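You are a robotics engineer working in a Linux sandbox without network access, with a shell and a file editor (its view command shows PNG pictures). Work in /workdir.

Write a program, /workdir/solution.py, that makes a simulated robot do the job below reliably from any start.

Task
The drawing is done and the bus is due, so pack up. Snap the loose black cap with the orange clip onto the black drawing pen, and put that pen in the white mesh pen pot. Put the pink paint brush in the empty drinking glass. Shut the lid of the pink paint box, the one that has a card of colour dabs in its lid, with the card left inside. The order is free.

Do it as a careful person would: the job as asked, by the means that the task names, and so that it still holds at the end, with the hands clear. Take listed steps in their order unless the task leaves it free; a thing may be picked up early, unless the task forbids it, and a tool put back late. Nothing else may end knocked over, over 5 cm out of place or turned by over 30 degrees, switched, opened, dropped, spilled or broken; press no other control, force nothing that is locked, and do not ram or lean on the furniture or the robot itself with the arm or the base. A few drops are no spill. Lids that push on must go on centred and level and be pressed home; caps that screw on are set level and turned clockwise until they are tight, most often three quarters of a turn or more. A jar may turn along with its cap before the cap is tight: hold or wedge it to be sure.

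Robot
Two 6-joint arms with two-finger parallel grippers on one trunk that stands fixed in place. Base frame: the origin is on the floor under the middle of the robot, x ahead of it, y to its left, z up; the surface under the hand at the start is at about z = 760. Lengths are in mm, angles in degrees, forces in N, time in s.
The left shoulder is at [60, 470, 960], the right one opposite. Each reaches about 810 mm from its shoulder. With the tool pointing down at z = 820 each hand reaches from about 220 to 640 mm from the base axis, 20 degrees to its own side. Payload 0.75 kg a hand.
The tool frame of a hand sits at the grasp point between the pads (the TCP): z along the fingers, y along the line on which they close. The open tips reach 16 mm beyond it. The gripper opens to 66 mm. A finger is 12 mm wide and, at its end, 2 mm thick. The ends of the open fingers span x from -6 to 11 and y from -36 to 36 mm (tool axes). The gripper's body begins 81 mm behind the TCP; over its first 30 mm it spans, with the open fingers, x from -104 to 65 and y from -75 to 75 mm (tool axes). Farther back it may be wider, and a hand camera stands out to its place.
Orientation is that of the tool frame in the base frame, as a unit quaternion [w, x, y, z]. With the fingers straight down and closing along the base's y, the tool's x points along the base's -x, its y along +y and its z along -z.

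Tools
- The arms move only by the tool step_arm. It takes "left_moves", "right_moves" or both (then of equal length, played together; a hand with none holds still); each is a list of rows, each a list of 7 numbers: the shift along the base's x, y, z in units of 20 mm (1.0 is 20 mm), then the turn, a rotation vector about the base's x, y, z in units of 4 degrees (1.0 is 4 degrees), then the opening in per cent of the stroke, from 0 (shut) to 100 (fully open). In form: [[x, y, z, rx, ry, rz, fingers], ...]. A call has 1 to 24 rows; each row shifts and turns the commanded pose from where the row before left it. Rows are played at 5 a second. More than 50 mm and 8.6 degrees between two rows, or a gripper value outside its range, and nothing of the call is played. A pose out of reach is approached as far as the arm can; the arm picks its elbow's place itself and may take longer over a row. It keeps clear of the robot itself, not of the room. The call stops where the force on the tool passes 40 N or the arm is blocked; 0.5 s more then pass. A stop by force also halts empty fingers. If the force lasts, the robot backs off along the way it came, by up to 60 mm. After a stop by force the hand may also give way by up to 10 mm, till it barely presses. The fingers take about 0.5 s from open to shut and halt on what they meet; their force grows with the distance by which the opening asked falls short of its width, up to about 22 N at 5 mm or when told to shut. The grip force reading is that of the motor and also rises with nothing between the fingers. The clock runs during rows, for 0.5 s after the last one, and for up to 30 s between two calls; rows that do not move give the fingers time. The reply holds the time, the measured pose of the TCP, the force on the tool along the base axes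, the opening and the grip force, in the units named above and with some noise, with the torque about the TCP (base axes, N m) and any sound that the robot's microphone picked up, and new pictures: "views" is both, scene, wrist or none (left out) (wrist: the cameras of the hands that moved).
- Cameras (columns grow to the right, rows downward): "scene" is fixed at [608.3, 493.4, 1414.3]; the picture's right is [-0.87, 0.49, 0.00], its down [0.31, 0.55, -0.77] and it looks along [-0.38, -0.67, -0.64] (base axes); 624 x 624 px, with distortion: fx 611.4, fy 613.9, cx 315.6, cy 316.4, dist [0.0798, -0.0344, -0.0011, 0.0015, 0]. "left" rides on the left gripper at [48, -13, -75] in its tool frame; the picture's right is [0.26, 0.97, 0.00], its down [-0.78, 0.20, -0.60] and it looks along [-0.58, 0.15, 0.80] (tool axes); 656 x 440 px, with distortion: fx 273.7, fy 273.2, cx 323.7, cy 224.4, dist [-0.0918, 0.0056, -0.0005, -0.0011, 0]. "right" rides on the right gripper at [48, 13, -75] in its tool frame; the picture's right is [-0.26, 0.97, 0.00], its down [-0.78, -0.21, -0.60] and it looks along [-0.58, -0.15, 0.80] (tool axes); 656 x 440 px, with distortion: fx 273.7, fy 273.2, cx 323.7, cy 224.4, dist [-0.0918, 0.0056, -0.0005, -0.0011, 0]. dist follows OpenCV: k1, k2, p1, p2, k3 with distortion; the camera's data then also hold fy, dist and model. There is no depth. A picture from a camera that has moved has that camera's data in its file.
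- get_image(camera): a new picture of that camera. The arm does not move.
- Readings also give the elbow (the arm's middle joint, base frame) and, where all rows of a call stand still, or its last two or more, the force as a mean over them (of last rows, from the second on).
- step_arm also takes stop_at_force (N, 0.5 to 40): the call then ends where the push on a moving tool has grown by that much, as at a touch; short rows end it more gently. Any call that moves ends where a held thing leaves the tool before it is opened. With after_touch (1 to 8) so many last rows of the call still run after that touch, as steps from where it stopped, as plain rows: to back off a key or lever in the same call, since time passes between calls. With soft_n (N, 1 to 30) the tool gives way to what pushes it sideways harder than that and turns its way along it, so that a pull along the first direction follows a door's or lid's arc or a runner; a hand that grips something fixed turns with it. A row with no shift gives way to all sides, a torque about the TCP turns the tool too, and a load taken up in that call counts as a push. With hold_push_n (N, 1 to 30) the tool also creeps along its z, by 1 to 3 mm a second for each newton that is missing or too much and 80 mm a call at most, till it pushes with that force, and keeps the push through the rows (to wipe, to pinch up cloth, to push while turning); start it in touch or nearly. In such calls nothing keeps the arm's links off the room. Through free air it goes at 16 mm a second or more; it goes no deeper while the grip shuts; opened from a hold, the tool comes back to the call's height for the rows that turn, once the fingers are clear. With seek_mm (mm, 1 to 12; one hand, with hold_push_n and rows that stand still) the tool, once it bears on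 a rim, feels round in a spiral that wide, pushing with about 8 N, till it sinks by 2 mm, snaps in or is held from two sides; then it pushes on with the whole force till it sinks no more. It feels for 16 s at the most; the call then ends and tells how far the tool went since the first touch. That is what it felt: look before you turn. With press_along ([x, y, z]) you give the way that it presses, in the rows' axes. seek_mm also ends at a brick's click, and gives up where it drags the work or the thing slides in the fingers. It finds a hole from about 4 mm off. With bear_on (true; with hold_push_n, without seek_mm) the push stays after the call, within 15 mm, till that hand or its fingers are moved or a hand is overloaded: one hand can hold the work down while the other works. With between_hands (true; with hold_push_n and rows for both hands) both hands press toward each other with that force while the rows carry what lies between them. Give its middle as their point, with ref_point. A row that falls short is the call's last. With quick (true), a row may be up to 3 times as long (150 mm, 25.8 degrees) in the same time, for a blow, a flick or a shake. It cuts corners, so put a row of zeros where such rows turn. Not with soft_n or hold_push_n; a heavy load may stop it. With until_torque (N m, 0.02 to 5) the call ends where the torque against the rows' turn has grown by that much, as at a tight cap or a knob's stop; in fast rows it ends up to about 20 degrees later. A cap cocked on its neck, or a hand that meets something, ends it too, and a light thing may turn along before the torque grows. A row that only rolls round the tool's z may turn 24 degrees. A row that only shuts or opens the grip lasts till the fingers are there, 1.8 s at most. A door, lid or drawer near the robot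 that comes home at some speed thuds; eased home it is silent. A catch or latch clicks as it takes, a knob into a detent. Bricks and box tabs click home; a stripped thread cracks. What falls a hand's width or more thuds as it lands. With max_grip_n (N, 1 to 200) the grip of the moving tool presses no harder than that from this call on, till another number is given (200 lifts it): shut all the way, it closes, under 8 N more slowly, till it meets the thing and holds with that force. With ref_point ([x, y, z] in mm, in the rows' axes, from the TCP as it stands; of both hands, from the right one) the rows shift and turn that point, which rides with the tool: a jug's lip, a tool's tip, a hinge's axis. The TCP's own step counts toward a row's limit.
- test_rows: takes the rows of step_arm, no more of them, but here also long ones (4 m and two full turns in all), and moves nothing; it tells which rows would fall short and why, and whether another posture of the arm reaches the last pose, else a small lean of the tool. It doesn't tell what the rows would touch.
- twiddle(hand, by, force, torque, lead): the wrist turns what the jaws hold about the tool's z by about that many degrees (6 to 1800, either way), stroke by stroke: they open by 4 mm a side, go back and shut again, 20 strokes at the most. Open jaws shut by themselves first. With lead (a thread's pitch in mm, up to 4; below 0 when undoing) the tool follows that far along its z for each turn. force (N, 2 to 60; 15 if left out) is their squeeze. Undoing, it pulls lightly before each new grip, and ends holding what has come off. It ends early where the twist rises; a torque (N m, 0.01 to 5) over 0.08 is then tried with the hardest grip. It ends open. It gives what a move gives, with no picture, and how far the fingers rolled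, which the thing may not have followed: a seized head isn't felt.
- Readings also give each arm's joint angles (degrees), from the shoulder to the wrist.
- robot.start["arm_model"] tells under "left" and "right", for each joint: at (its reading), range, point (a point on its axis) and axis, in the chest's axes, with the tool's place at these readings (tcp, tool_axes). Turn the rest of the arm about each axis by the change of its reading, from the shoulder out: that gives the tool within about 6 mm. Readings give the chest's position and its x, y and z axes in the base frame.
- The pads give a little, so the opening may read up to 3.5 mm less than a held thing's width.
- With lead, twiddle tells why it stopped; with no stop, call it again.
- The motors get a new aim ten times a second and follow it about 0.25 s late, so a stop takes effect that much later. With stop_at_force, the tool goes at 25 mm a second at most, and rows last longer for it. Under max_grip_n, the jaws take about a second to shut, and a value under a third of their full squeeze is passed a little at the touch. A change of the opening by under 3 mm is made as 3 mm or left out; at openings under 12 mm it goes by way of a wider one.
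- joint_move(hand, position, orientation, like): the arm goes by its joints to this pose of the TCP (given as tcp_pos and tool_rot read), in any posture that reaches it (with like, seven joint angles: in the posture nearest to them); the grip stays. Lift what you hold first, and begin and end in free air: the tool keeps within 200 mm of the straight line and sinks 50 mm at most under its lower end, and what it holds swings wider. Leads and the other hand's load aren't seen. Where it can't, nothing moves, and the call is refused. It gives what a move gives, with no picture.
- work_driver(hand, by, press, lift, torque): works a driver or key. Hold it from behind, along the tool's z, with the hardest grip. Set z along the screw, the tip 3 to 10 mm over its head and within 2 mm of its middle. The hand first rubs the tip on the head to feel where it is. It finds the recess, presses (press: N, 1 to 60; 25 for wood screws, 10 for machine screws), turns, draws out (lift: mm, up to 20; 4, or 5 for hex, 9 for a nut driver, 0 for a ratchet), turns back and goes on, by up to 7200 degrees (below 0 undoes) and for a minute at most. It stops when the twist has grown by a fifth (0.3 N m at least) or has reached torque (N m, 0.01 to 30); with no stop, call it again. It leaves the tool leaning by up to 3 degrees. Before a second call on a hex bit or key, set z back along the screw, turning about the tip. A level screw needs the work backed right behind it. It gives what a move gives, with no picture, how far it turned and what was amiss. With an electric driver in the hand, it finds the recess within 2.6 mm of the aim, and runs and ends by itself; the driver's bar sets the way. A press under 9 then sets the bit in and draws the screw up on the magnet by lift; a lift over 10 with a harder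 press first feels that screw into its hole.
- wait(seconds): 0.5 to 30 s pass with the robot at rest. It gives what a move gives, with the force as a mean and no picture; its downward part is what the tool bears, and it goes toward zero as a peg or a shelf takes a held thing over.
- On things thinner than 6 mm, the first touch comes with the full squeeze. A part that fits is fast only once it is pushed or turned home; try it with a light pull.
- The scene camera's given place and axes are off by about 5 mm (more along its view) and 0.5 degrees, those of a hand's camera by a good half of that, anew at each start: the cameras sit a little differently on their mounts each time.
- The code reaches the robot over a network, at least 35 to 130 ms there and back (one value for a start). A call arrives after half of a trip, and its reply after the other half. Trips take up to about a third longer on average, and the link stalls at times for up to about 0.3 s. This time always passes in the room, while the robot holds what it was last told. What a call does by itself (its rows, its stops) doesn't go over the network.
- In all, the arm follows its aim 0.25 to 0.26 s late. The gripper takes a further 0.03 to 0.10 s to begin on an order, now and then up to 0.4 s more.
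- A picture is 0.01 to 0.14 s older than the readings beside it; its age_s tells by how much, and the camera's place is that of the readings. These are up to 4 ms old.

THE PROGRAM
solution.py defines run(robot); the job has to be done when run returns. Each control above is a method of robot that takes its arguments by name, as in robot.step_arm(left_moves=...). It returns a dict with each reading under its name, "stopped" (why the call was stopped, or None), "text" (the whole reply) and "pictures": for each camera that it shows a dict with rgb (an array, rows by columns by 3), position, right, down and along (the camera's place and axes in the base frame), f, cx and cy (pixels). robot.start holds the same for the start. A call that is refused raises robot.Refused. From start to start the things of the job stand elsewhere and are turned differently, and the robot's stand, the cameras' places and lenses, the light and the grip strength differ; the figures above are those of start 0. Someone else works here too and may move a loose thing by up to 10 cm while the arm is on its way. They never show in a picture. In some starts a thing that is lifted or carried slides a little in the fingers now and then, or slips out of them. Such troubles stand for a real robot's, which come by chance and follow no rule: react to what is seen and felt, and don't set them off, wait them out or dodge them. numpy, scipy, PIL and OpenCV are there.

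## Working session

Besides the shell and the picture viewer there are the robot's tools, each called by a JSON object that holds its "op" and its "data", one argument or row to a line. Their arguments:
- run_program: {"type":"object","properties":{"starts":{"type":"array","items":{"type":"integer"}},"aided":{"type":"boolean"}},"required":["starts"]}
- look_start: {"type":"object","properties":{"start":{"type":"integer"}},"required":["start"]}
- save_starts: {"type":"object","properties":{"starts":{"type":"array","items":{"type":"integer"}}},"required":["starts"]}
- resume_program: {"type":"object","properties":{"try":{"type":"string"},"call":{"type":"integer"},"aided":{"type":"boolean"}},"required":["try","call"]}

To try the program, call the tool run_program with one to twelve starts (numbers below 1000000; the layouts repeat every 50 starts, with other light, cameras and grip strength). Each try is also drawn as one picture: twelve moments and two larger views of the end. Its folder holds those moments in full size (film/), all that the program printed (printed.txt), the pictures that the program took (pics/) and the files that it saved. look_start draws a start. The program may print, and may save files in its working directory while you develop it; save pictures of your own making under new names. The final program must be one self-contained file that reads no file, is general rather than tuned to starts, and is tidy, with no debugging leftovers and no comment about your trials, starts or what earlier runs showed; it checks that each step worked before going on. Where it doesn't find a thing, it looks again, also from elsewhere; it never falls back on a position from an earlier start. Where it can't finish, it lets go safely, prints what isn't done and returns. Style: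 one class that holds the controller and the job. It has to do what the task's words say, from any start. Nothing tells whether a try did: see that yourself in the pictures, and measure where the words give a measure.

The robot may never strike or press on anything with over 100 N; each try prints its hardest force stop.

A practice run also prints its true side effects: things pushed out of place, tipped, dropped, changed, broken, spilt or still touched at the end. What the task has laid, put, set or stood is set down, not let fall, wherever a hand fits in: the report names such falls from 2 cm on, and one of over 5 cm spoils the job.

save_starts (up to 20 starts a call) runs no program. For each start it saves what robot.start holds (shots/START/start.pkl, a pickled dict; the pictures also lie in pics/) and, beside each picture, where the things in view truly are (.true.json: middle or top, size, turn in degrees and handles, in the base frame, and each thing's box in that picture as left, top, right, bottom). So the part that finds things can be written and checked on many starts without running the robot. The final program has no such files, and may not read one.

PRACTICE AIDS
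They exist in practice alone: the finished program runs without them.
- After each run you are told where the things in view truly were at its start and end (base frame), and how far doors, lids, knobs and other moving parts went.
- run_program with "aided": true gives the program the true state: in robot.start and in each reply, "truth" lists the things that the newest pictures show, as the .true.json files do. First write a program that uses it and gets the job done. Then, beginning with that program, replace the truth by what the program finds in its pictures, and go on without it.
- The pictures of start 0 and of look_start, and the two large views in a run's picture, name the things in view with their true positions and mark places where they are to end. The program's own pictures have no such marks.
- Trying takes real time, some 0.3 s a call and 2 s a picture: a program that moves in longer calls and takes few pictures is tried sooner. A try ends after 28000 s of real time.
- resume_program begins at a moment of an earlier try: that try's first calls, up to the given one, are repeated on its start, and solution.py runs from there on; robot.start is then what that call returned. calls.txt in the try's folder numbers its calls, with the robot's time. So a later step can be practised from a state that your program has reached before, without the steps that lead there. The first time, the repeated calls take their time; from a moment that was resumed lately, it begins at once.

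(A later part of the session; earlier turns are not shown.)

```bash
cd /workdir/dev/parts; cat 50_find.py
```

```text
    # ------------------------------------------------------ finding the things

    def from_above(self, views, low, high, height, step):
        """A level grid, and for each view its feature maps on that grid and their weights."""
        grid = self.level_grid(low, high, height, step)
        layers = []
        for view in views:
            maps = self.sample(view, view.maps, grid)
            seen = cv2.erode(maps[..., SEEN], np.ones((3, 3))) > 0.99
            layers.append((maps, seen * np.minimum(1, (200 / np.linalg.norm(grid - view.place, axis=2)) ** 2)))
        return grid, layers

    def work_area(self):
        return [self.lane.front - 100, self.lane.right], [self.lane.front + 350, self.lane.left]

    def locate_vessel(self, name, views, low, high):
        """Where views show a circle of edges at the height of a vessel's rim most clearly."""
        kind, step = VESSELS[name], 1.5
        grid, layers = self.from_above(views, np.subtract(low[:2], 45), np.add(high[:2], 45),
                                       TABLE + kind.rim_height, step)
        edges, black, weights = 0, 0, 0
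        for maps, weight in layers:
            along_x, along_y = np.gradient(maps[..., TONE], step)
            slope = along_x + 1j * along_y
            edges += weight * slope ** 2 / (abs(slope) ** 2 + 0.015 ** 2)
            black += weight * maps[..., BLACK]
            weights += weight
        offset = step * (np.arange(-32, 33)[:, None] + 1j * np.arange(-32, 33))
        band = np.exp(-((abs(offset) - kind.rim) / kind.band) ** 2)
        band /= band.sum()
        radial = band * np.exp(2j * np.angle(offset))

        def round_rim(image, kernel):
            return cv2.filter2D(image.astype(np.float32), -1, kernel, borderType=cv2.BORDER_CONSTANT)

        total = round_rim(weights, band) + 0.25
        score = (round_rim(edges.real, radial.real) + round_rim(edges.imag, radial.imag)) / total
        score -= blur(score, 8)
        white = round_rim(weights - black, band) / total
        score *= white > 0.6 if name == "pot" else 1
        if name == "glass" and "pot" in self.vessels:
            score *= np.linalg.norm(grid[..., :2] - self.vessels["pot"].place[:2], axis=2) > 60
        best = np.unravel_index(score.argmax(), score.shape)
        return Record(place=np.r_[grid[best][:2], TABLE], radius=kind.radius, height=kind.height, score=score[best])

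    def rod_evidence(self, name, views, ends, axes):
        """How well the views bear out each pose of a slim thing: by its outline and by its mark.

        Each of the two comes as a sum and as the most that the sum could be.
        """
        kind = RODS[name]
        stations, radii = kind.profile
        along = np.linspace(stations[0], stations[-1], 3 * int(min(kind.length / 7, 14))).reshape(-1, 3)
        radius = np.interp(along, stations, radii)[..., None]
        axis = axes[:, None, None, :, 2]
        spine = ends[:, None, None] + along[..., None] * axis
        colour, first, last, stand_off = kind.mark
        marks = (ends[:, None] + np.linspace(first, last, 12)[:, None] * axes[:, None, :, 2]
                 + stand_off * axes[:, None, :, 0])
        sums = np.zeros((4, len(ends)))
        for view in views:
            sight = spine[:, len(along) // 2, None, :1] - view.place
            distance = np.linalg.norm(sight, axis=-1, keepdims=True)
            sight /= distance
            across = np.cross(axis, sight)
            across /= np.linalg.norm(across, axis=-1, keepdims=True) + 1e-9
            upward = np.cross(sight, across)
            gap = np.maximum(1.2, 1.2 * distance / view.focal[0])
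            pairs = [[spine + side * (radius + way * gap) * across for side in (-1, 1)] for way in (-1, 1)]
            bulge = kind.radius * abs((sight * axis).sum(-1, keepdims=True))
            for points, way in zip(pairs, (-1, 1)):
                points += [ends[:, None, None] + end * kind.length * axis
                           + (2 * end - 1) * (bulge + way * gap) * upward
                           + np.array([[-0.4], [0], [0.4]]) * radii[-end] * across for end in kind.ends]
            inner, outer = (self.sample(view, view.maps, np.concatenate(points, axis=1)) for points in pairs)
            weight = np.minimum(1, 200 / distance.ravel()) ** 2
            seen = np.minimum(inner, outer)[..., SEEN].min(-1) > 0.99
            seen = seen * np.r_[np.ones(2 * len(along)), np.full(len(kind.ends), 2)] * weight[:, None]
            contrast = abs((outer - inner)[..., TONE].mean(-1))
            black = 1
            if "pen" in name:
                barrel = self.sample(view, view.maps, spine[:, along[:, 1] > last + 8, 1])
                black = 1 - 2 * ((1 - barrel[..., BLACK]) * barrel[..., SEEN]).mean(1)
            mark = self.sample(view, view.maps, marks)
            facing = np.clip(1.5 - stand_off / 3 * (sight[:, 0, 0] * axes[:, :, 0]).sum(1), 0, 1) * weight
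            sums += [black * (seen * contrast / (contrast + 0.25)).sum(1), seen.sum(1),
                     facing * (mark[..., colour] * mark[..., SEEN]).mean(1), facing * mark[..., SEEN].mean(1)]
        return sums

    def rod_scores(self, name, views, ends, axes, expected=False):
        """One score for each pose. Where the thing is expected, its mark may well be hidden."""
        outline, outline_most, mark, mark_most = self.rod_evidence(name, views, ends, axes)
        return (outline / (outline_most + 3) - 0.12) * (0.25 + np.sqrt((mark + 0.1 * expected) / (mark_most + 0.15)))

    def narrow_down(self, scores, start, spread):
        """The values near a start to which scores(), which takes many at once, gives the most."""
        middle, spread = np.array(start, float), np.array(spread, float)
        for _ in range(9):
            values = middle + spread * self.random.normal(size=(150, len(middle)))
            values[0] = middle
            best = values[np.argsort(-scores(values))[:15]]
            middle, spread = best.mean(0), 0.35 * spread + 0.8 * best.std(0)
        return middle[None]

    def fit_rod(self, name, views, poses, start, spread, expected=False):
        """The best of the ends and axes that poses() makes from values near a start."""
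        def scores(values):
            return self.rod_scores(name, views, *poses(values), expected)

        values = self.narrow_down(scores, start, spread)
        ends, axes = poses(values)
        return Record(name=name, end=ends[0], axes=axes[0], score=scores(values)[0])

    def locate_rod(self, name, views, low, high):
        """Poses at which views show a slim thing on the table, lying or (the cap) standing, the best first."""
        kind = RODS[name]
        colour, first, last, stand_off = kind.mark
        anchor = np.array([stand_off, 0, (first + last) / 2])
        found = []
        for standing in (True, False) if name == "cap" else (False,):
            def poses(values):
                """From x and y of the mark's middle, the heading, and the roll about the thing's axis."""
                tilt = np.full(len(values), 0 if standing else 90)
                axes = Rotation.from_euler("ZYZ", np.c_[values[:, 2], tilt, values[:, 3]], degrees=True).as_matrix()
                ends = np.c_[values[:, :2] - (axes @ anchor)[:, :2],
                             np.full(len(values), TABLE + (0 if standing else kind.radius))]
                return ends, axes

            rolls = (100, 180, 260) if stand_off and not standing else (0,)
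            seeds = self.mark_spots(views, colour, low, high, TABLE + (anchor[2] if standing else kind.radius))
            tries = np.array([[*seed, yaw, roll] for seed in seeds for yaw in range(0, 360, 3) for roll in rolls])
            scores = self.rod_scores(name, views, *poses(tries)).reshape(len(seeds), -1)
            for best in np.argsort(-scores.max(1))[:4]:
                start = tries.reshape(len(seeds), -1, 4)[best, scores[best].argmax()]
                if not stand_off:  # the spot may lie anywhere along the thing
                    slid = np.array([start + [*slide * heading(start[2])[:2], way, 0]
                                     for slide in range(-130, 131, 2) for way in (0, 180)])
                    start = slid[self.rod_scores(name, views, *poses(slid)).argmax()]
                spread = [2, 2, 20, 0] if standing else [2, 2, 200 / kind.length, 25 * (stand_off > 0)]
                found.append(self.fit_rod(name, views, poses, start, spread))
        return sorted(found, key=lambda rod: -rod.score)

    def mark_spots(self, views, colour, low, high, height):
        """The places at this height where the views agree best on a small spot of a colour."""
        grid, layers = self.from_above(views, low, high, height, 1.5)
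        total = sum(weight for _, weight in layers) + 0.3
        spots = blur(sum(weight * maps[..., colour] for maps, weight in layers) / total, 1.2)
        spots -= 1.5 * blur(spots, 8)
        local = (grid - self.box.place) @ turn(Z, self.box.yaw)
        spots[(abs(local[..., :2]) < BOX_HALF).all(-1)] = -1
        seeds = []
        for _ in range(24):
            row, column = np.unravel_index(spots.argmax(), spots.shape)
            seeds.append(grid[row, column, :2])
            spots[max(row - 12, 0):row + 13, max(column - 12, 0):column + 13] = -1
        return seeds

    def close_views(self, point, facing=np.zeros(3)):
        """Pictures of a point from near by and not from behind, by an empty hand if one gets there."""
        views = []
        for hand in sorted(HANDS, key=lambda hand: np.linalg.norm(point - self.arm[hand].shoulder)
                           + 400 * bool(self.arm[hand].load)):
            if len(views) < 2:
                self.make_way(self.other(hand), point)
                views += self.look_at(hand, point, (140, 230), 3, lambda sight: sight[2] < -0.6 and sight @ facing < 0.1)
        return views

    def find_vessel(self, name):
        """Looks closely at where a vessel was last seen and, if it is gone, all over the table."""
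        guess = self.vessels.get(name)
        for _ in range(5):
            if not guess:
                self.vessels.pop(name, None)
                guess = self.locate_vessel(name, self.survey(), *self.work_area())
            views = self.close_views(guess.place + guess.height * Z)
            found = self.locate_vessel(name, views, guess.place - 120, guess.place + 120) if views else None
            if not found or found.score < 0.25:
                guess = None
                continue
            moved = np.linalg.norm(found.place - guess.place) > 20
            self.vessels[name] = guess = found
            if not moved:
                return found
        raise Trouble("the %s was not found" % name)

    def find_rod(self, name):
        """Looks closely at where a slim thing was last seen and, if it is gone, all over the table."""
        kind = RODS[name]
        guesses = [self.rods[name]] if name in self.rods else []
        surveys = 0
        for _ in range(10):
            if not guesses:
                if surveys == 2:
                    break
                surveys += 1
                guesses = self.locate_rod(name, self.survey(), *self.work_area())[:3]
            guess = guesses.pop(0)
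            place = self.middle(guess)
            views = self.close_views(place, guess.axes[:, 0] * (kind.mark[3] > 0 and guess.axes[2, 2] > 0.7))
            if views:
                found = self.locate_rod(name, views, place - 170, place + 170)[0]
                if found.score > kind.sure and np.linalg.norm(self.middle(found) - place) < 30:
                    self.rods[name] = found
                    return found
                if found.score > max(0.6 * kind.sure, guess.score * (np.linalg.norm(found.end - guess.end) < 10)):
                    guesses.insert(0, found)
        self.rods.pop(name, None)
        raise Trouble("the %s was not found" % name)

    def still_there(self, rod, view):
        """Whether a view shows a slim thing on the table where it was found."""
        def poses(values):
            return rod.end + np.c_[values, np.zeros(len(values))], np.tile(rod.axes, (len(values), 1, 1))

        seen = self.fit_rod(rod.name, [view], poses, [0, 0], [1, 1], True)
        return seen.score > 0.5 * RODS[rod.name].sure and np.linalg.norm(seen.end - rod.end) < 4

    def fit_load(self, load, tcp, axes, views):
        """How views show a load to lie between the pads; most likely it has hardly moved."""
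        axis = load.axes[:, 2]
        along = (PAD - load.end) @ axis

        def poses(values):
            """From the slide along the load, its shift across and its swivel between the pads."""
            swivel = Rotation.from_rotvec(values[:, 2:] * Y, degrees=True).as_matrix()
            pivot = load.end + along * axis + values[:, 1:2] * np.cross(Y, axis)
            ends = pivot - (along + values[:, :1]) * (swivel @ axis)
            return tcp + ends @ axes.T, axes @ swivel @ load.axes

        def scores(values):
            outline, outline_most, mark, mark_most = self.rod_evidence(load.name, views, *poses(values))
            return (outline - 0.2 * outline_most + mark - 0.2 * mark_most
                    - 0.25 * np.log1p((values / [2, 1.5, 3]) ** 2).sum(1))

        tries = self.random.normal(size=(3000, 3)) * [4, 2, 6] * self.random.choice([0.4, 1, 3], (3000, 1))
        values = self.narrow_down(scores, tries[scores(tries).argmax()], [2, 0.7, 1.5])
        ends, turned = poses(values)
        return Record(name=load.name, end=ends[0], axes=turned[0], score=scores(values)[0])

    def inspect(self, hand, target):
        """Has both cameras, the other one aimed at a point, measure how a load lies between the pads."""
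        closing = self.pose(hand)[1][:, 1]
        views = self.look_at(self.other(hand), target, (130, 210), 2, shown=hand,
                             accept=lambda sight: sight[2] < -0.25 and abs(sight @ closing) > 0.65)
        views.append(self.look(hand, hand))
        seen = self.fit_load(self.arm[hand].load, *self.pose(hand), views)
        self.arm[hand].load = self.as_load(seen, *self.pose(hand))
        return seen
```

```bash
cd /workdir/dev/parts; cat 60_hand.py 70_job.py
```

```text
    # ------------------------------------------------------- taking and giving

    @staticmethod
    def grasp_load(name, grasps, choice, along, slant):
        """A slim thing in tool axes, at the best place of the pads. Three numbers
        from 0 to 1 choose one of the grasps and the values within its ranges."""
        alongs, slants = grasps[min(int(choice * len(grasps)), len(grasps) - 1)]
        axes = turn(Y, -np.interp(slant, [0, 1], slants))
        return Record(name=name, end=PAD - np.interp(along, [0, 1], alongs) * axes[:, 2], axes=axes)

    @staticmethod
    def lowest_tip(tcp, axes, opening):
        corners = np.array([[PAD[0] + x, y * (opening / 2 + 1), TIP] for x in (-6, 6) for y in (-1, 1)])
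        return (tcp + corners @ axes.T)[:, 2].min()

    def plan_pick(self, hand, rod, grasps):
        """How a hand can take a slim thing off the table; None if it cannot."""
        axis = rod.axes[:, 2]
        standing = axis[2] > 0.7
        square = rod.axes[:, 1] if standing else np.cross(Z, axis)

        def rate(choice, along, slant, roll, flip):
            load = self.grasp_load(rod.name, grasps, choice, along, slant)
            tcp, axes = self.carrying(load, rod.end, axis, turn(axis, roll + 180 * (flip > 0)) @ square)
            if axes[2, 2] > -0.5:
                return None
            upward = Z - axes[:, 1] * axes[2, 1]
            tcp += upward / upward[2] * max(0, TABLE - self.lowest_tip(tcp, axes, 2 * RODS[rod.name].radius))
            plan = self.ease(hand, [(tcp - RETREAT * axes[:, 2], axes), (tcp, axes)], PICK_OPENING, [rod.name])
            if plan:
                plan.score -= abs(roll) / 2 + 5 * abs(slant - 0.5)
            return plan

        return self.best_of(rate, [0, 0, 0, -18, -1], [1, 1, 1, 18, 1], 900)

    def pick(self, rod, plan):
        hand, (above, (tcp, axes)) = plan.hand, plan.poses
        self.grip(hand, PICK_OPENING)
        self.travel(hand, plan.postures[0], 1.5)
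        if not self.still_there(rod, self.look(hand)):
            raise Trouble("the %s is no longer where it was" % rod.name)
        if rod.axes[2, 2] > 0.7:
            self.glide(hand, tcp, axes, step=5, tolerance=1)
        else:
            self.glide(hand, tcp - 2.5 * Z, axes, step=5)
        width = self.grip(hand, 0)
        self.relax(hand)
        taken = 2.5 < width < 2 * RODS[rod.name].radius + 2.5
        if taken:
            self.arm[hand].load = self.as_load(rod, *self.pose(hand))
            self.homes[rod.name] = self.rods.pop(rod.name)
        else:
            self.grip(hand, PICK_OPENING)
        self.glide(hand, *above)
        if not taken:
            raise Trouble("the %s hand missed the %s" % (hand, rod.name))

    def let_go(self, hand, opening=PICK_OPENING):
        """Opens the fingers and draws them back along themselves."""
        self.arm[hand].load = None
        self.relax(hand)
        self.grip(hand, opening)
        tcp, axes = self.pose(hand)
        self.glide(hand, tcp - RETREAT * axes[:, 2], step=6)

    def plan_meeting(self, holder, held, second_load, capping):
        """Postures in which both hands have hold of one slim thing, low over the table.

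        To cap the pen, the thing is upright and the second hand comes down along
        it, closing across the first so that neither part can swivel away. Else
        the second hand comes along its own fingers, open.
        """
        mover = self.other(holder)
        length = RODS[held.name].length

        def rate(x, y, z, yaw, tilt, spin, twist, *grasp):
            axis = turn(Z, yaw) @ turn(Y, tilt)[:, 2]
            end = np.array([x, y, z + abs(axis[2]) * length / 2]) - axis * length / 2
            closing = turn(axis, spin) @ heading(yaw + 90)
            pose = self.carrying(held, end, axis, closing)
            if self.joint_margin(holder, self.inverse(holder, *pose)) < 6:
                return None
            skew = 0.45 * (abs(twist) - 90) * capping
            load = second_load(*grasp)
            tcp, axes = self.carrying(load, end, axis,
                                      turn(axis, np.sign(twist) * (90 + skew) if capping else twist) @ closing)
            back = -axis * (CAP_DEPTH + 25) if capping else -axes[:, 2] * RETREAT
            second = self.ease(mover, [(tcp + back, axes), (tcp, axes), (tcp - 0.3 * capping * back, axes)],
                               PICK_OPENING, ["arm"], 15)
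            first = second and self.ease(holder, [pose, (pose[0] - RETREAT * pose[1][:, 2], pose[1])],
                                         PICK_OPENING, ["arm"], 15)
            if not first:
                return None
            gap = min(self.sphere_gap(self.spheres(holder, a, 20, False), self.spheres(mover, b, 20, False))
                      for a, b in itertools.product(first.postures, second.postures[:2]))
            if gap < 6:
                return None
            over_box = np.clip(y - self.box.place[1] + 140, 0, 100)
            score = (first.score + second.score + min(gap, 18) - (z - TABLE) / 12 - over_box / 15 - abs(skew) / 8
                     - capping * (180 - tilt) / 4 - max(self.lane.front + 50 - x, 0) / 5)
            return Record(score=score, holder=first, mover=second, load=load)

        return self.best_of(rate, [self.lane.front - 10, -120, TABLE + 25, -180, 155 if capping else 40, -180, -180, 0, 0, 0],
                            [self.lane.front + 110, 150, TABLE + 200, 180, 180 if capping else 140, 180, 180, 1, 1, 1], 9000)

    def hand_over(self, giver):
        """Passes a load to the other hand, which takes it as GRASPS tells."""
        taker, name = self.other(giver), self.arm[giver].load.name
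        plan = self.plan_meeting(giver, self.arm[giver].load,
                                 lambda *grasp: self.grasp_load(name, GRASPS[name], *grasp), False)
        if not plan:
            raise Trouble("the hands cannot meet to pass the %s on" % name)
        self.park(taker)
        self.travel(giver, plan.holder.postures[0])
        self.inspect(giver, plan.mover.poses[1][0])
        rod = self.held(giver)
        tcp, axes = self.carrying(plan.load, rod.end, rod.axes[:, 2], plan.mover.poses[1][1][:, 1])
        self.grip(taker, PICK_OPENING)
        self.travel(taker, self.inverse(taker, tcp - RETREAT * axes[:, 2], axes), 1.5)
        self.glide(taker, tcp, axes, step=5, tolerance=1)
        self.relax(taker)
        if self.grip(taker, 0) < 2.5:
            self.let_go(taker)
            raise Trouble("the %s hand missed the %s" % (taker, name))
        self.arm[taker].load, self.arm[taker].passing = self.as_load(rod, *self.pose(taker)), False
        self.let_go(giver)

    def holder_of(self, name):
        return next((hand for hand, arm in self.arm.items() if arm.load and arm.load.name == name), None)

    def fetch(self, name, hands):
        """Gets a slim thing into one of these hands, through the other hand if need be; tells which."""
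        if not self.holder_of(name):
            rod = self.find_rod(name)
            free = [hand for hand in HANDS if not self.arm[hand].load]
            ways = [(hand, GRASPS) for hand in hands if hand in free]
            if len(free) == 2 and name in PASSING_GRASPS:
                ways += [(hand, PASSING_GRASPS) for hand in HANDS if self.other(hand) in hands]
            for hand, grasps in ways:
                self.make_way(self.other(hand), self.middle(rod))
                plan = self.plan_pick(hand, rod, grasps[name])
                if plan:
                    break
            else:
                raise Trouble("no free hand reaches the %s" % name)
            self.pick(rod, plan)
            self.arm[hand].passing = grasps is PASSING_GRASPS
        hand = self.holder_of(name)
        if self.arm[hand].passing:
            self.hand_over(hand)
        return self.holder_of(name)

    # --------------------------------------------------------------- the job

    def take_stock(self):
        """Calibrates the arms and finds everything."""
        self.find_box()
        self.calibrate()
        views = self.survey()
        for name in VESSELS:
            vessel = self.locate_vessel(name, views, *self.work_area())
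            if vessel.score > 0.22:
                self.vessels[name] = vessel
            else:
                self.find_vessel(name)
        for name in ("pen", "cap", "brush"):
            self.rods[name] = self.locate_rod(name, views, *self.work_area())[0]

    def shut_lid(self):
        """Swings the lid over with shut fingers and presses it home."""
        def poses(tilt, lean, along, angles):
            axes = turn(Z, self.box.yaw) @ turn(X, tilt) @ turn(Y, lean) @ frame(-Z, -X)
            lids = [self.lid_frame(self.box, angle) for angle in angles]
            return [(hinge + lid @ [12 - LID_LENGTH, along, LID_THICK + 1] - axes @ [PAD[0], 0, TIP], axes)
                    for hinge, lid in lids]

        def rate(hand, tilt, lean, along):
            run = poses(tilt, lean, along, [self.box.lid + 18, 90, 45, 0])
            plan = self.ease(hand, [(run[0][0] + 40 * Z, run[0][1]), *run], 0, ["box", "arm"])
            if plan:
                plan.score -= abs(tilt) / 10 + abs(lean) / 5 + abs(along) / 4
            return plan

        hand = min(HANDS, key=lambda hand: np.linalg.norm(self.box.place - self.arm[hand].shoulder))
        self.find_box_again(hand)
        plan = self.best_of(lambda *values: rate(hand, *values), [-45, -10, -25], [45, 5, 25], 200)
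        if not plan:
            raise Trouble("the lid is out of reach")
        self.grip(hand, 0)
        self.travel(hand, plan.postures[0])
        self.heard = ""
        arc = poses(*plan.values, np.linspace(self.box.lid + 18, 0, 50))
        self.glide(hand, *arc[0])
        swung = self.follow(hand, [self.inverse(hand, *pose) for pose in arc[1:]])
        for force in range(4, 36, 4):
            if not swung or "click" in self.heard or not self.press(hand, -force * Z):
                break
        tcp, _ = self.pose(hand)
        self.relax(hand)
        self.glide(hand, tcp + 50 * Z)
        if "click" not in self.heard:
            raise Trouble("the lid did not click shut")
        self.box.lid = 0.0

    def find_box_again(self, hand):
        """Sees where the open box is now, and how far its lid is open."""
        self.make_way(self.other(hand), self.box.place)
        axes = turn(Z, self.box.yaw)
        views = self.look_at(hand, self.box.place, (230, 300), 2,
                             lambda sight: sight[2] < -0.6 and sight @ axes[:, 0] > 0.15)
        for sighting in filter(None, map(self.sight_pans, views)):
            seen = self.unproject(sighting.view, sighting.pixels, TABLE + PANS[0, 2])
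            a, b = (points[:, 0] + 1j * points[:, 1] for points in (sighting.pans, seen))
            self.box.yaw = np.angle(np.vdot(a - a.mean(), b - b.mean()), deg=True)
            self.box.place = seen.mean(0) - turn(Z, self.box.yaw) @ sighting.pans.mean(0)

    def cap_pen(self):
        """Holds the pen nib up in one hand and pushes the cap on with the other."""
        pen_hand = self.fetch("pen", ["right"])
        cap_hand = self.fetch("cap", ["left"])
        pen, cap = self.arm[pen_hand], self.arm[cap_hand]

        def depth():
            rod = self.held(pen_hand)
            return (self.held(cap_hand).end - rod.end) @ rod.axes[:, 2]

        def cap_pose(deep):
            rod = self.held(pen_hand)
            return self.carrying(cap.load, rod.end + deep * rod.axes[:, 2], -rod.axes[:, 2], closing)

        plan = self.plan_meeting(pen_hand, self.capped(pen.load), lambda *_: self.capped(cap.load), True)
        if not plan:
            raise Trouble("the hands cannot meet to cap the pen")
        self.make_way(pen_hand, plan.mover.poses[0][0])
        self.travel(cap_hand, plan.mover.postures[0])
        self.inspect(cap_hand, self.held(cap_hand).end)
        self.travel(pen_hand, plan.holder.postures[0])
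        self.inspect(pen_hand, self.held(pen_hand).end)
        closing = plan.mover.poses[1][1][:, 1]
        self.travel(cap_hand, self.inverse(cap_hand, *cap_pose(-25)))
        self.glide(cap_hand, *cap_pose(-7), step=4)
        self.settle(cap_hand, self.inverse(cap_hand, *cap_pose(-7)), 0.7, cap.load.end)
        self.glide(cap_hand, *cap_pose(5), step=3)
        self.heard = ""
        for force in (12, 20, 30):
            feel = {"seek_mm": 4} if depth() < 14 else {}
            self.command(cap_hand, [cap.aim] * (2 if feel else 10), hold_push_n=force,
                         press_along=self.held(pen_hand).axes[:, 2].tolist(), **feel)
            if "snap" in self.heard or not 14 < depth() < CAP_DEPTH + 5:
                break
        for hand in HANDS:
            self.relax(hand)
        if "snap" not in self.heard:
            self.glide(cap_hand, *cap_pose(-30), step=4)
            raise Trouble("the cap did not snap on")
        cap.load = self.capped(cap.load)
        self.homes["capped pen"] = self.homes["pen"]
        self.let_go(pen_hand)

    @staticmethod
    def capped(part):
        """The capped pen that the pen or the cap is to be a part of."""
        length = RODS["cap"].length
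        if part.name == "pen":
            return Record(name="capped pen", axes=part.axes, end=part.end - (length - CAP_DEPTH) * part.axes[:, 2])
        return Record(name="capped pen", axes=part.axes * [1, -1, -1], end=part.end + length * part.axes[:, 2])

    def plan_stow(self, hand, name):
        """How a hand can stand its load in a vessel, leaning towards the rim; None if it cannot."""
        load, vessel, kind = self.arm[hand].load, self.vessels[name], VESSELS[name]
        rod = RODS[load.name]
        first_down = (PAD - load.end) @ load.axes[:, 2] > rod.length / 2
        depth = kind.height - kind.floor

        def rate(yaw, lean, spin):
            up = turn(Z, yaw) @ turn(Y, lean)[:, 2]
            span = depth * np.tan(np.radians(lean))
            spare = kind.foot + kind.rim - kind.band - 2 * rod.radius - span
            foot = vessel.place + (kind.floor + 2) * Z - heading(yaw) * (kind.foot - rod.radius - spare / 2)
            closing = turn(up, spin) @ heading(yaw + 90)
            tcp, axes = (self.carrying(load, foot, up, closing) if first_down
                         else self.carrying(load, foot + rod.length * up, -up, closing))
            entry = tcp + vessel.place + (kind.height + 25) * Z - foot
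            plan = self.ease(hand, [(entry, axes), (tcp, axes), (tcp - RETREAT * axes[:, 2], axes)],
                             PICK_OPENING, [name, "arm"], 8)
            if not plan:
                return None
            spheres = self.spheres(hand, plan.postures[1], PICK_OPENING, loaded=False)
            outside = np.linalg.norm(spheres[:, :2] - vessel.place[:2], axis=1) - kind.rim
            wall = np.hypot(outside, np.maximum(spheres[:, 2] - TABLE - kind.height, 0))
            gap = (wall - kind.band - spheres[:, 3]).min()
            plan.score += min(gap, 12) - abs(lean - 17) / 2
            return plan if gap > 3 and axes[2, 2] < -0.15 else None

        return self.best_of(rate, [-180, 6, -180], [180, 22, 180], 1200)

    def stow(self, name, vessel_name):
        """Stands a slim thing in a vessel."""
        hand = self.fetch(name, ["right", "left"])
        if not self.plan_stow(hand, vessel_name):
            self.hand_over(hand)
            hand = self.other(hand)
        watcher = self.other(hand)
        self.find_vessel(vessel_name)
        plan = self.plan_stow(hand, vessel_name)
        if not plan:
            raise Trouble("the %s hand does not reach the %s" % (hand, vessel_name))
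        self.park(watcher)
        self.travel(hand, plan.postures[0])
        self.inspect(hand, self.middle(self.held(hand)))
        plan = self.plan_stow(hand, vessel_name)
        self.park(watcher)
        self.travel(hand, plan.postures[0], 1.5)
        self.glide(hand, *plan.poses[1], step=5, tolerance=1.5)
        self.let_go(hand)
        vessel = self.vessels[vessel_name]
        vessel.radius, vessel.height = vessel.radius + RODS[name].length / 8, RODS[name].length + 5
```

```bash
cd /workdir/dev; cat trial.py dry.py exp.py show.py crop.py t6.py data.py build.sh sub.py; cat ../solution.py
```

```text
"""Logging subclass for aided trials: compares what the program finds with the truth."""
from exp import *
import core
KEY={'pen':'drawing pen','cap':'pen cap','brush':'round paint','capped pen':'drawing pen','pot':'pen pot','glass':'drinking'}
def pack(v):
    d=dict(vars(v)); d['rgb']=cv2.imencode('.png',v.rgb.astype(np.uint8))[1]; d['mask']=cv2.imencode('.png',v.maps[...,SEEN].astype(np.uint8))[1]; del d['maps']; return d
def unpack(d):
    v=Record(**d); v.rgb=cv2.imdecode(d['rgb'],1).astype(np.float32); v.maps=PackUp.features(v.rgb,cv2.imdecode(d['mask'],0).astype(np.float32)); return v
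class Trial(getattr(core,'PackUp')):
    gauge=None; recent=None; count=0
    def tr(s,name):
        t=[t for n,t in s.robot.truth.items() if KEY.get(name,name) in n]; return t[0] if t else None
    def w(s,p): return s.gauge[0]+turn(Z,s.gauge[1])@(np.array(p,float)-s.gauge[2])
    def err(s,rod):
        t=s.tr(rod.name)
        if not t or not s.gauge: return ''
        m=rod.end+rod.axes[:,2]*73 if rod.name=='capped pen' else s.middle(rod)
        tilt=angle_between(rod.axes[:,2],Z); tilt=min(tilt,180-tilt)
        return 'err %s tilt %.0f/%s'%(np.round(m-s.w(t['centre']),1),90-tilt if rod.name=='brush' else tilt,t['tilt'])
    def say(s,*a): log('%d t%.0f'%(s.robot.n,s.state['t']),*a)
    def keep(s,tag,**k):
        s.count+=1; t={n:(s.w(s.tr(n)['centre']) if s.gauge else None,s.tr(n)['yaw'],s.tr(n)['tilt']) for n in KEY if s.tr(n)}
        pickle.dump(dict(views=[pack(v) for v in s.recent or []],truth=t,box=s.box,lane=s.lane,vessels=s.vessels,**k),open('v%02d_%s.pkl'%(s.count,tag.replace(' ','')),'wb')); s.recent=[]
    def look(s,*a,**k):
        v=super().look(*a,**k); s.watch(); s.recent=(s.recent or [])+[v]; return v
    def calibrate(s):
        r=super().calibrate(); lid=s.tr('box lid')
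        if lid: s.gauge=(s.box.place.copy(),s.box.yaw,np.array(lid['pivot'])-[60,80,22])
        s.say('box',s.box.place,round(s.box.yaw,1),s.box.lid); s.recent=[]; return r
    def take_stock(s):
        super().take_stock(); s.recent=[]; s.say('stock',*['%s %.2f'%(n,r.score) for n,r in {**s.vessels,**s.rods}.items()])
    def find_rod(s,name):
        try: r=super().find_rod(name)
        except Trouble: s.keep('lost_'+name); raise
        s.say('found',name,'%.2f'%r.score,s.err(r),len(s.recent),'views'); s.keep('find_'+name,rod=r); return r
    def find_vessel(s,name):
        r=super().find_vessel(name); t=s.tr(name); s.say('found',name,'%.2f'%r.score,t and s.gauge and np.round((r.place-s.w(t['centre']))[:2],1),len(s.recent),'views'); s.keep('find_'+name); return r
    def fit_rod(s,*a,**k):
        s.fitted=super().fit_rod(*a,**k); return s.fitted
    def still_there(s,rod,view):
        r=super().still_there(rod,view); s.say('  hover',r,'%.2f'%s.fitted.score,np.round(s.fitted.end-rod.end,1)); s.keep('hover_'+rod.name,rod=rod); return r
    def load_text(s,h):
        l=s.arm[h].load; a=l.axes[:,2]; al=(PAD-l.end)@a
        return 'along %.1f off %.1f slant %.1f'%(al,(l.end-PAD)@np.cross(Y,a)*-np.sign(a[0]),-np.degrees(np.arctan2(a[0],a[2])))
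    def pick(s,rod,plan):
        s.say('  pick',rod.name,plan.hand,np.round(plan.values,1),'score %.0f'%plan.score,np.round(plan.postures[-1])); super().pick(rod,plan)
        s.say('  picked',s.load_text(plan.hand),'width',s.state[plan.hand+'_grip_width'])
    places=None; inhand=None
    def command(s,h,aims,**k):
        try: return super().command(h,aims,**k)
        finally: s.watch()
    def watch(s):
        if not s.gauge: return
        if s.places is None: s.places={}; s.inhand={}
        now={t['name']:t for t in s.robot.last.get('truth') or []}
        for n,key in [*KEY.items(),('box','new paint box lid')]:
            t=[t for m,t in now.items() if key in m]
            if not t or n=='capped pen': continue
            t=t[0]; c=s.w(t.get('pivot',t['centre'])); hs=[h for h in HANDS if s.arm[h].load and n in s.arm[h].load.name]
            if hs:
                s.places.pop(n,None); tcp,ax=s.pose(hs[0]); p=ax.T@(c-tcp); old=s.inhand.get((n,hs[0]))
                if old is None: s.inhand[n,hs[0]]=p
                elif np.linalg.norm(p-old)>3.5: s.say('    ~ SLID',n,hs[0],np.round(p-old,1),'down is',np.round(-ax[2],1)); s.inhand[n,hs[0]]=p
            else:
                for h in HANDS: s.inhand.pop((n,h),None)
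                old=s.places.setdefault(n,c)
                if np.linalg.norm(c-old)>3: s.say('    ~ MOVED',n,np.round(c-old),'to',t['centre'],t.get('tilt')); s.places[n]=c
    def grip(s,h,o,**k):
        w=super().grip(h,o,**k); t1,a=s.pose(h); z=(t1+a@[2.3,0,16])[2]-TABLE
        if o==0 and z<20: s.say('    grip',h,w,'tip z %.1f'%z)
        return w
    def inspect(s,h,*a):
        s.recent=[]; text=s.load_text(h); load=s.arm[h].load; r=super().inspect(h,*a); tcp,ax=s.pose(h); before=Record(name=load.name,end=tcp+ax@load.end,axes=ax@load.axes)
        s.say('  inspect',before.name,'%.1f'%r.score,len(s.recent),'| was',text,s.err(before),'| now',s.load_text(h),s.err(s.held(h)))
        s.keep('inspect_'+before.name,rod=s.held(h),before=before,pose=s.pose(h),load=load); return r
    def plan_meeting(s,*a):
        t0=time.process_time(); p=super().plan_meeting(*a); s.say('  meeting',p and (round(p.score),np.round(p.values[:7]))); return p
    def plan_stow(s,h,n):
        p=super().plan_stow(h,n); s.say('  plan_stow',h,p and (round(p.score),np.round(p.values))); return p
    def let_go(s,h,*a):
        l=s.arm[h].load
        if l: r=s.held(h); s.robot.get_image(camera='scene'); s.say('  let go',h,l.name,s.tr(l.name) and s.tr(l.name).get('foot_top_z'),s.err(r))
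        super().let_go(h,*a)
        if l: s.robot.get_image(camera='scene'); t=s.tr(l.name); s.say('  after',t and (t['centre'],t['tilt'],t.get('foot_top_z')))
    def step(s,name,*a):
        for k in range(3):
            try:
                getattr(s,name)(*a); s.say('DONE',name,*a); s.recent=[]; save_state(s,name+''.join(a).replace(' ','')+'.state'); return True
            except Trouble as e: s.say('TROUBLE',name,e)
        return False
"""Kinematic dry run: no physics, truth instead of vision."""
from ov import *
from truth import truth
import exp
class Dry(PackUp):
    verbose=True
    def setup(s,start):
        s.T=truth(start); s.q={h:PackUp.motor_joints(s,h) for h in HANDS}; s.state=dict(s.state); s.out=[]; s.rows=0; s.looks=0
        g=lambda k:([t for n,t in s.T.items() if k in n] or [None])[0]
        lid=g('box lid'); s.box=Record(place=np.array(lid['pivot'])-[60,80,22],yaw=0.,lid=112.7); s.mark_lane()
        for n,k in (('pot','pen pot'),('glass','drinking')): s.vessels[n]=Record(place=np.r_[g(k)['centre'][:2],TABLE],radius=VESSELS[n].radius,height=VESSELS[n].height,score=1)
        def lying(n,c,yaw): a=heading(yaw); return Record(name=n,end=np.r_[c[:2],TABLE+RODS[n].radius]-a*RODS[n].length/2,axes=frame(a,-Z),score=1)
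        s.rods['pen']=lying('pen',g('drawing pen')['centre'],90); b=g('round paint'); s.rods['brush']=lying('brush',b['centre'],b['yaw'])
        s.rods['cap']=Record(name='cap',end=s.box.place+[-10,-101,0],axes=frame(Z,-Y),score=1)
        for h in HANDS: s.park(h)
        return s
    def say(s,*a): s.out.append(' '.join(map(str,a)))
    def motor_joints(s,h): return s.q[h].copy() if hasattr(s,'q') else super().motor_joints(h)
    def follow(s,h,path,**k): s.q[h]=np.array(path[-1]); s.arm[h].aim=s.q[h].copy(); s.rows+=len(path); return True
    def command(s,h,aims,**k):
        if 'hold_push_n' in k:
            tcp,ax=s.pose(h); s.follow(h,[s.inverse(h,tcp+23*np.array(k['press_along']),ax)]); s.heard+='snap'
        return True
    def relax(s,h): pass
    def settle(s,*a,**k): pass
    def press(s,*a): s.heard+='click'; return True
    def grip(s,h,o,**k): s.arm[h].opening=o; s.state[h+'_grip_width']=o or 8; return o or 8
    def look(s,h,shown=None): s.looks+=1; return Record(camera=h)
    def sight_pans(s,v): return None
    def locate_rod(s,n,views,*a): s.say('  find',n,[v.camera[0] for v in views]); return [s.rods[n]]
    def locate_vessel(s,n,views,*a): s.say('  find',n,[v.camera[0] for v in views]); return s.vessels[n]
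    def still_there(s,*a): return True
    def fit_load(s,load,tcp,axes,views): s.say('  inspect',load.name,len(views)); return Record(name=load.name,end=tcp+axes@load.end,axes=axes@load.axes,score=9)
    def pick(s,rod,plan): s.say('  pick',rod.name,plan.hand,np.round(plan.values,1),'score %.0f'%plan.score,np.round(plan.postures[-1])); super().pick(rod,plan)
    def plan_meeting(s,*a):
        t0=time.process_time(); p=super().plan_meeting(*a); s.say('  meeting',a[0],a[3],p and (round(p.score),np.round(p.values[:7]),np.round(p.holder.postures[0]),np.round(p.mover.postures[1])),'%.1fs'%(time.process_time()-t0)); return p
    def plan_stow(s,h,n):
        p=super().plan_stow(h,n); s.say('  plan_stow',h,n,p and (round(p.score),np.round(p.values),np.round(p.postures[1]))); return p
def one(start):
    t0=time.process_time(); job=offline(start,Dry).setup(start); res='OK'
    try: job.shut_lid(); job.cap_pen(); job.stow('capped pen','pot'); job.stow('brush','glass')
    except Trouble as e: res='TROUBLE '+str(e)
    except Exception: res=traceback.format_exc()
    return '%d box %s: %s  rows %d looks %d cpu %.0f'%(start,job.box.place[:2],res,job.rows,job.looks,time.process_time()-t0),job.out
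if __name__=='__main__':
    from multiprocessing import Pool
    v=sys.argv[1]=='v'; starts=list(map(int,sys.argv[2:])) or range(30)
    for head,out in Pool(2).imap(one,starts):
        print(head,flush=True)
        if v: print('\n'.join(out))
        elif 'OK' not in head: print('\n'.join(out[-2:]))
import sys, pickle, time, traceback; sys.path.insert(0,'/workdir/dev')
from core import *
np.set_printoptions(precision=2,suppress=True,linewidth=160)
LOG=None
def log(*a):
    global LOG
    if LOG is None: LOG=open('out.txt','w')
    print(*a,file=LOG,flush=True)
class Spy:
    """wraps the robot: counts calls, logs sounds and stops"""
    def __init__(s,robot): s.r=robot; s.start=robot.start; s.Refused=robot.Refused; s.n=0; s.truth={}; s.note(robot.start)
    def note(s,d):
        for t in d.get('truth') or []: s.truth[t['name']]=t
    def __getattr__(s,name):
        f=getattr(s.r,name)
        def g(**k):
            d=f(**k); s.n+=1; s.note(d); s.last=d
            ex=[l for l in d['text'].split('\n') if not l.startswith(('t:','left_','right_','chest','right joints','left joints','stops so','truth','hardest press'))]
            if ex and name!='get_image': log('  [call',s.n,'t',d.get('t'),']',' | '.join(ex)[:300])
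            return d
        return g
def T(job,key):
    return [t for n,t in job.robot.truth.items() if key in n][0]
def truth_world(job):
    lid=T(job,'box lid'); job.box=Record(place=np.array(lid['pivot'])-[60,80,22],yaw=0.,lid=lid['now'])
    for n,k,r,h in (('pot','pen pot',41,98),('glass','drinking glass',38,105)):
        job.things[n]=Record(place=np.r_[T(job,k)['centre'][:2],TABLE],radius=r,height=h)
    job.lane=Record(front=job.box.place[0]-60,left=job.box.place[1]+210,right=job.box.place[1]-640)
    job.things['cap']=Record(place=job.box.place+[-10,-101,0],radius=7,height=37)
def dump(obj,name):
    def strip(o):
        if isinstance(o,Record):
            d=dict(vars(o))
            if 'rgb' in d: d['rgb']=d['rgb'].astype(np.uint8)
            return Record(**{k:strip(v) for k,v in d.items()})
        if isinstance(o,(list,tuple)): return [strip(x) for x in o]
        if isinstance(o,dict): return {k:strip(v) for k,v in o.items()}
        return o
    pickle.dump(strip(obj),open(name,'wb'))
def save_state(job,name):
    pickle.dump({k:v for k,v in vars(job).items() if k not in('robot','state')},open(name,'wb'))
    log('state saved at call',job.robot.n,'t',job.state['t'])
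def load_state(cls,robot,name):
    job=cls.__new__(cls); vars(job).update(pickle.load(open(name,'rb'))); job.robot=Spy(robot); job.state=job.robot.wait(seconds=0.5)
    return job
"""show.py out.png scale file.pkl...: the kept views with the fitted rod and the mask's edge drawn in"""
from ov import *
from trial import unpack
def draw(job,v,rods,sc=1,gamma=0.7):
    im=bgr(v,gamma)
    if sc!=1: im=cv2.resize(im,None,fx=sc,fy=sc,interpolation=cv2.INTER_CUBIC)
    m=cv2.resize(v.maps[...,SEEN].astype(np.uint8),None,fx=sc,fy=sc,interpolation=0)
    im[cv2.morphologyEx(m,cv2.MORPH_GRADIENT,np.ones((2,2)))>0]=(255,120,0)
    for rod,col in rods:
        k=RODS[rod.name]; st,r=k.profile; a=rod.axes[:,2]; ac=unit(np.cross(a,rod.end-v.place))
        for side in (-1,1): poly(job,v,im,[rod.end+s*a+side*(q+0.0)*ac for s,q in zip(st,r)],col,sc)
        poly(job,v,im,[rod.end-2*ac,rod.end+2*ac],col,sc)
    return im
if __name__=='__main__':
    job=offline(0); ims=[]
    for f in sys.argv[3:]:
        d=pickle.load(open(f,'rb'))
        for v in d['views'][-3:]:
            v=unpack(v); ims.append(draw(job,v,[(d[k],c) for k,c in (('rod',(0,255,0)),) if k in d]))
    cv2.imwrite(sys.argv[1],mont(ims,3 if len(ims)>4 else 2,float(sys.argv[2])))
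"""crop.py out.png files...: zoomed crops round the fitted (green) and prior (red) rod"""
from show import *
job=offline(0); ims=[]; N=int(sys.argv[2])
for f in sys.argv[3:]:
    d=pickle.load(open(f,'rb'))
    for v in d['views'][-3:]:
        v=unpack(v); r=d['rod']; im=draw(job,v,[(d[k],c) for k,c in (('before',(0,0,255)),('rod',(0,255,0))) if k in d],2)
        c=job.project(v,(r.end+r.axes[:,2]*14)[None])[0]*2; c=np.clip(c,[N//2,N//2],[1312-N//2,880-N//2]).astype(int)
        ims.append(im[c[1]-N//2:c[1]+N//2,c[0]-N//2:c[0]+N//2])
cv2.imwrite(sys.argv[1],mont(ims,6,1))
from ov import *
from trial import unpack
import glob
job=offline(0)
for f in sorted(glob.glob(sys.argv[1])):
    d=pickle.load(open(f,'rb')); views=[unpack(v) for v in d['views']]; tcp,ax=d['pose']; b=d['before']
    load=d.get('load') or job.as_load(b,tcp,ax)
    r=job.fit_load(load,tcp,ax,views); c,yaw,tilt=d['truth'][r.name]
    def e(r):
        m=r.end+r.axes[:,2]*73 if r.name=='capped pen' else job.middle(r)
        t=angle_between(r.axes[:,2],Z); t=min(t,180-t); t=90-t if r.name=='brush' else t
        return '%s tilt %+.0f'%(np.round(ax.T@(m-c),1),t-min(tilt,180-tilt))
    print(f.split('runs/')[1][:-4],len(views),'prior',e(Record(name=r.name,end=tcp+ax@load.end,axes=ax@load.axes)),'fit',e(r),'%.1f'%r.score)
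from ov import *
import glob
def load(s):
    d=glob.glob(f'/workdir/runs/01[78]_start{s}/views.pkl')[0]
    D=Record(**pickle.load(open(d,'rb')))
    for v in D.cal+D.views: v.rgb=v.rgb.astype(np.float32)
    job=offline(s,arm=D.arm); job.box=D.box; job.lane=D.lane; D.job=job
    lid=[t for n,t in D.truth.items() if 'box lid' in n][0]; tb=np.array(lid['pivot'])-[60,80,22]
    D.tb=tb
    D.w=lambda p: D.box.place+turn(Z,D.box.yaw)@(np.array(p,float)-tb)
    D.T=lambda k:[t for n,t in D.truth.items() if k in n][0]
    return D
STARTS=[0,1,2,4,5,6,9,10,13,16,17,28]
def prep(job,v):
    """offline: masks of own fingers only"""
    job.pose=lambda h: job.forward(v.camera,v.q+job.arm[v.camera].offset) if h==v.camera else (np.array([0,0,5000.]),np.eye(3))
    job.spheres=lambda *a,**k: np.zeros((12,4))
    job.state=dict(job.state); job.state[v.camera+'_grip_width']=v.opening
    v.maps=job.features(v.rgb,job.free_sight(v)); del job.pose, job.spheres
def true_rod(D,name):
    k={'pen':'drawing pen','cap':'pen cap','brush':'round paint'}[name]; T_=D.T(k); c=D.w(T_['centre'])
    ax=Z if name=='cap' else heading(T_['yaw']+D.box.yaw+(90 if name=='pen' else 0))
    return c-ax*RODS[name].length/2,ax
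#!/bin/bash
cd /workdir/dev; cat parts/*.py > core.py; python3 -c "import core"
def sub(p,a,b):
    p='/workdir/dev/parts/'+p; s=open(p).read(); assert s.count(a)==1,(p,s.count(a),a); open(p,'w').write(s.replace(a,b))
import sys; sys.path.insert(0,'/workdir/dev')
from trial import *
def run(robot):
    job=load_state(Trial,robot,'/workdir/runs/026_start0/shut_lid.state')
    job.arm['right'].load=job.grasp_load('pen',GRASPS['pen'],0,.3,1); job.arm['right'].opening=0; del job.rods['pen']
    job.robot.get_image(camera='scene'); job.robot.get_image(camera='right')
    q=job.joints('right'); sp=job.spheres('right',q); g=job.room_gap(sp)
    log(q,job.pose('right'),g.min(),g.argmin(),job.tr('glass'),job.tr('pen'),job.joints('left'),job.pose('left')[0])
```

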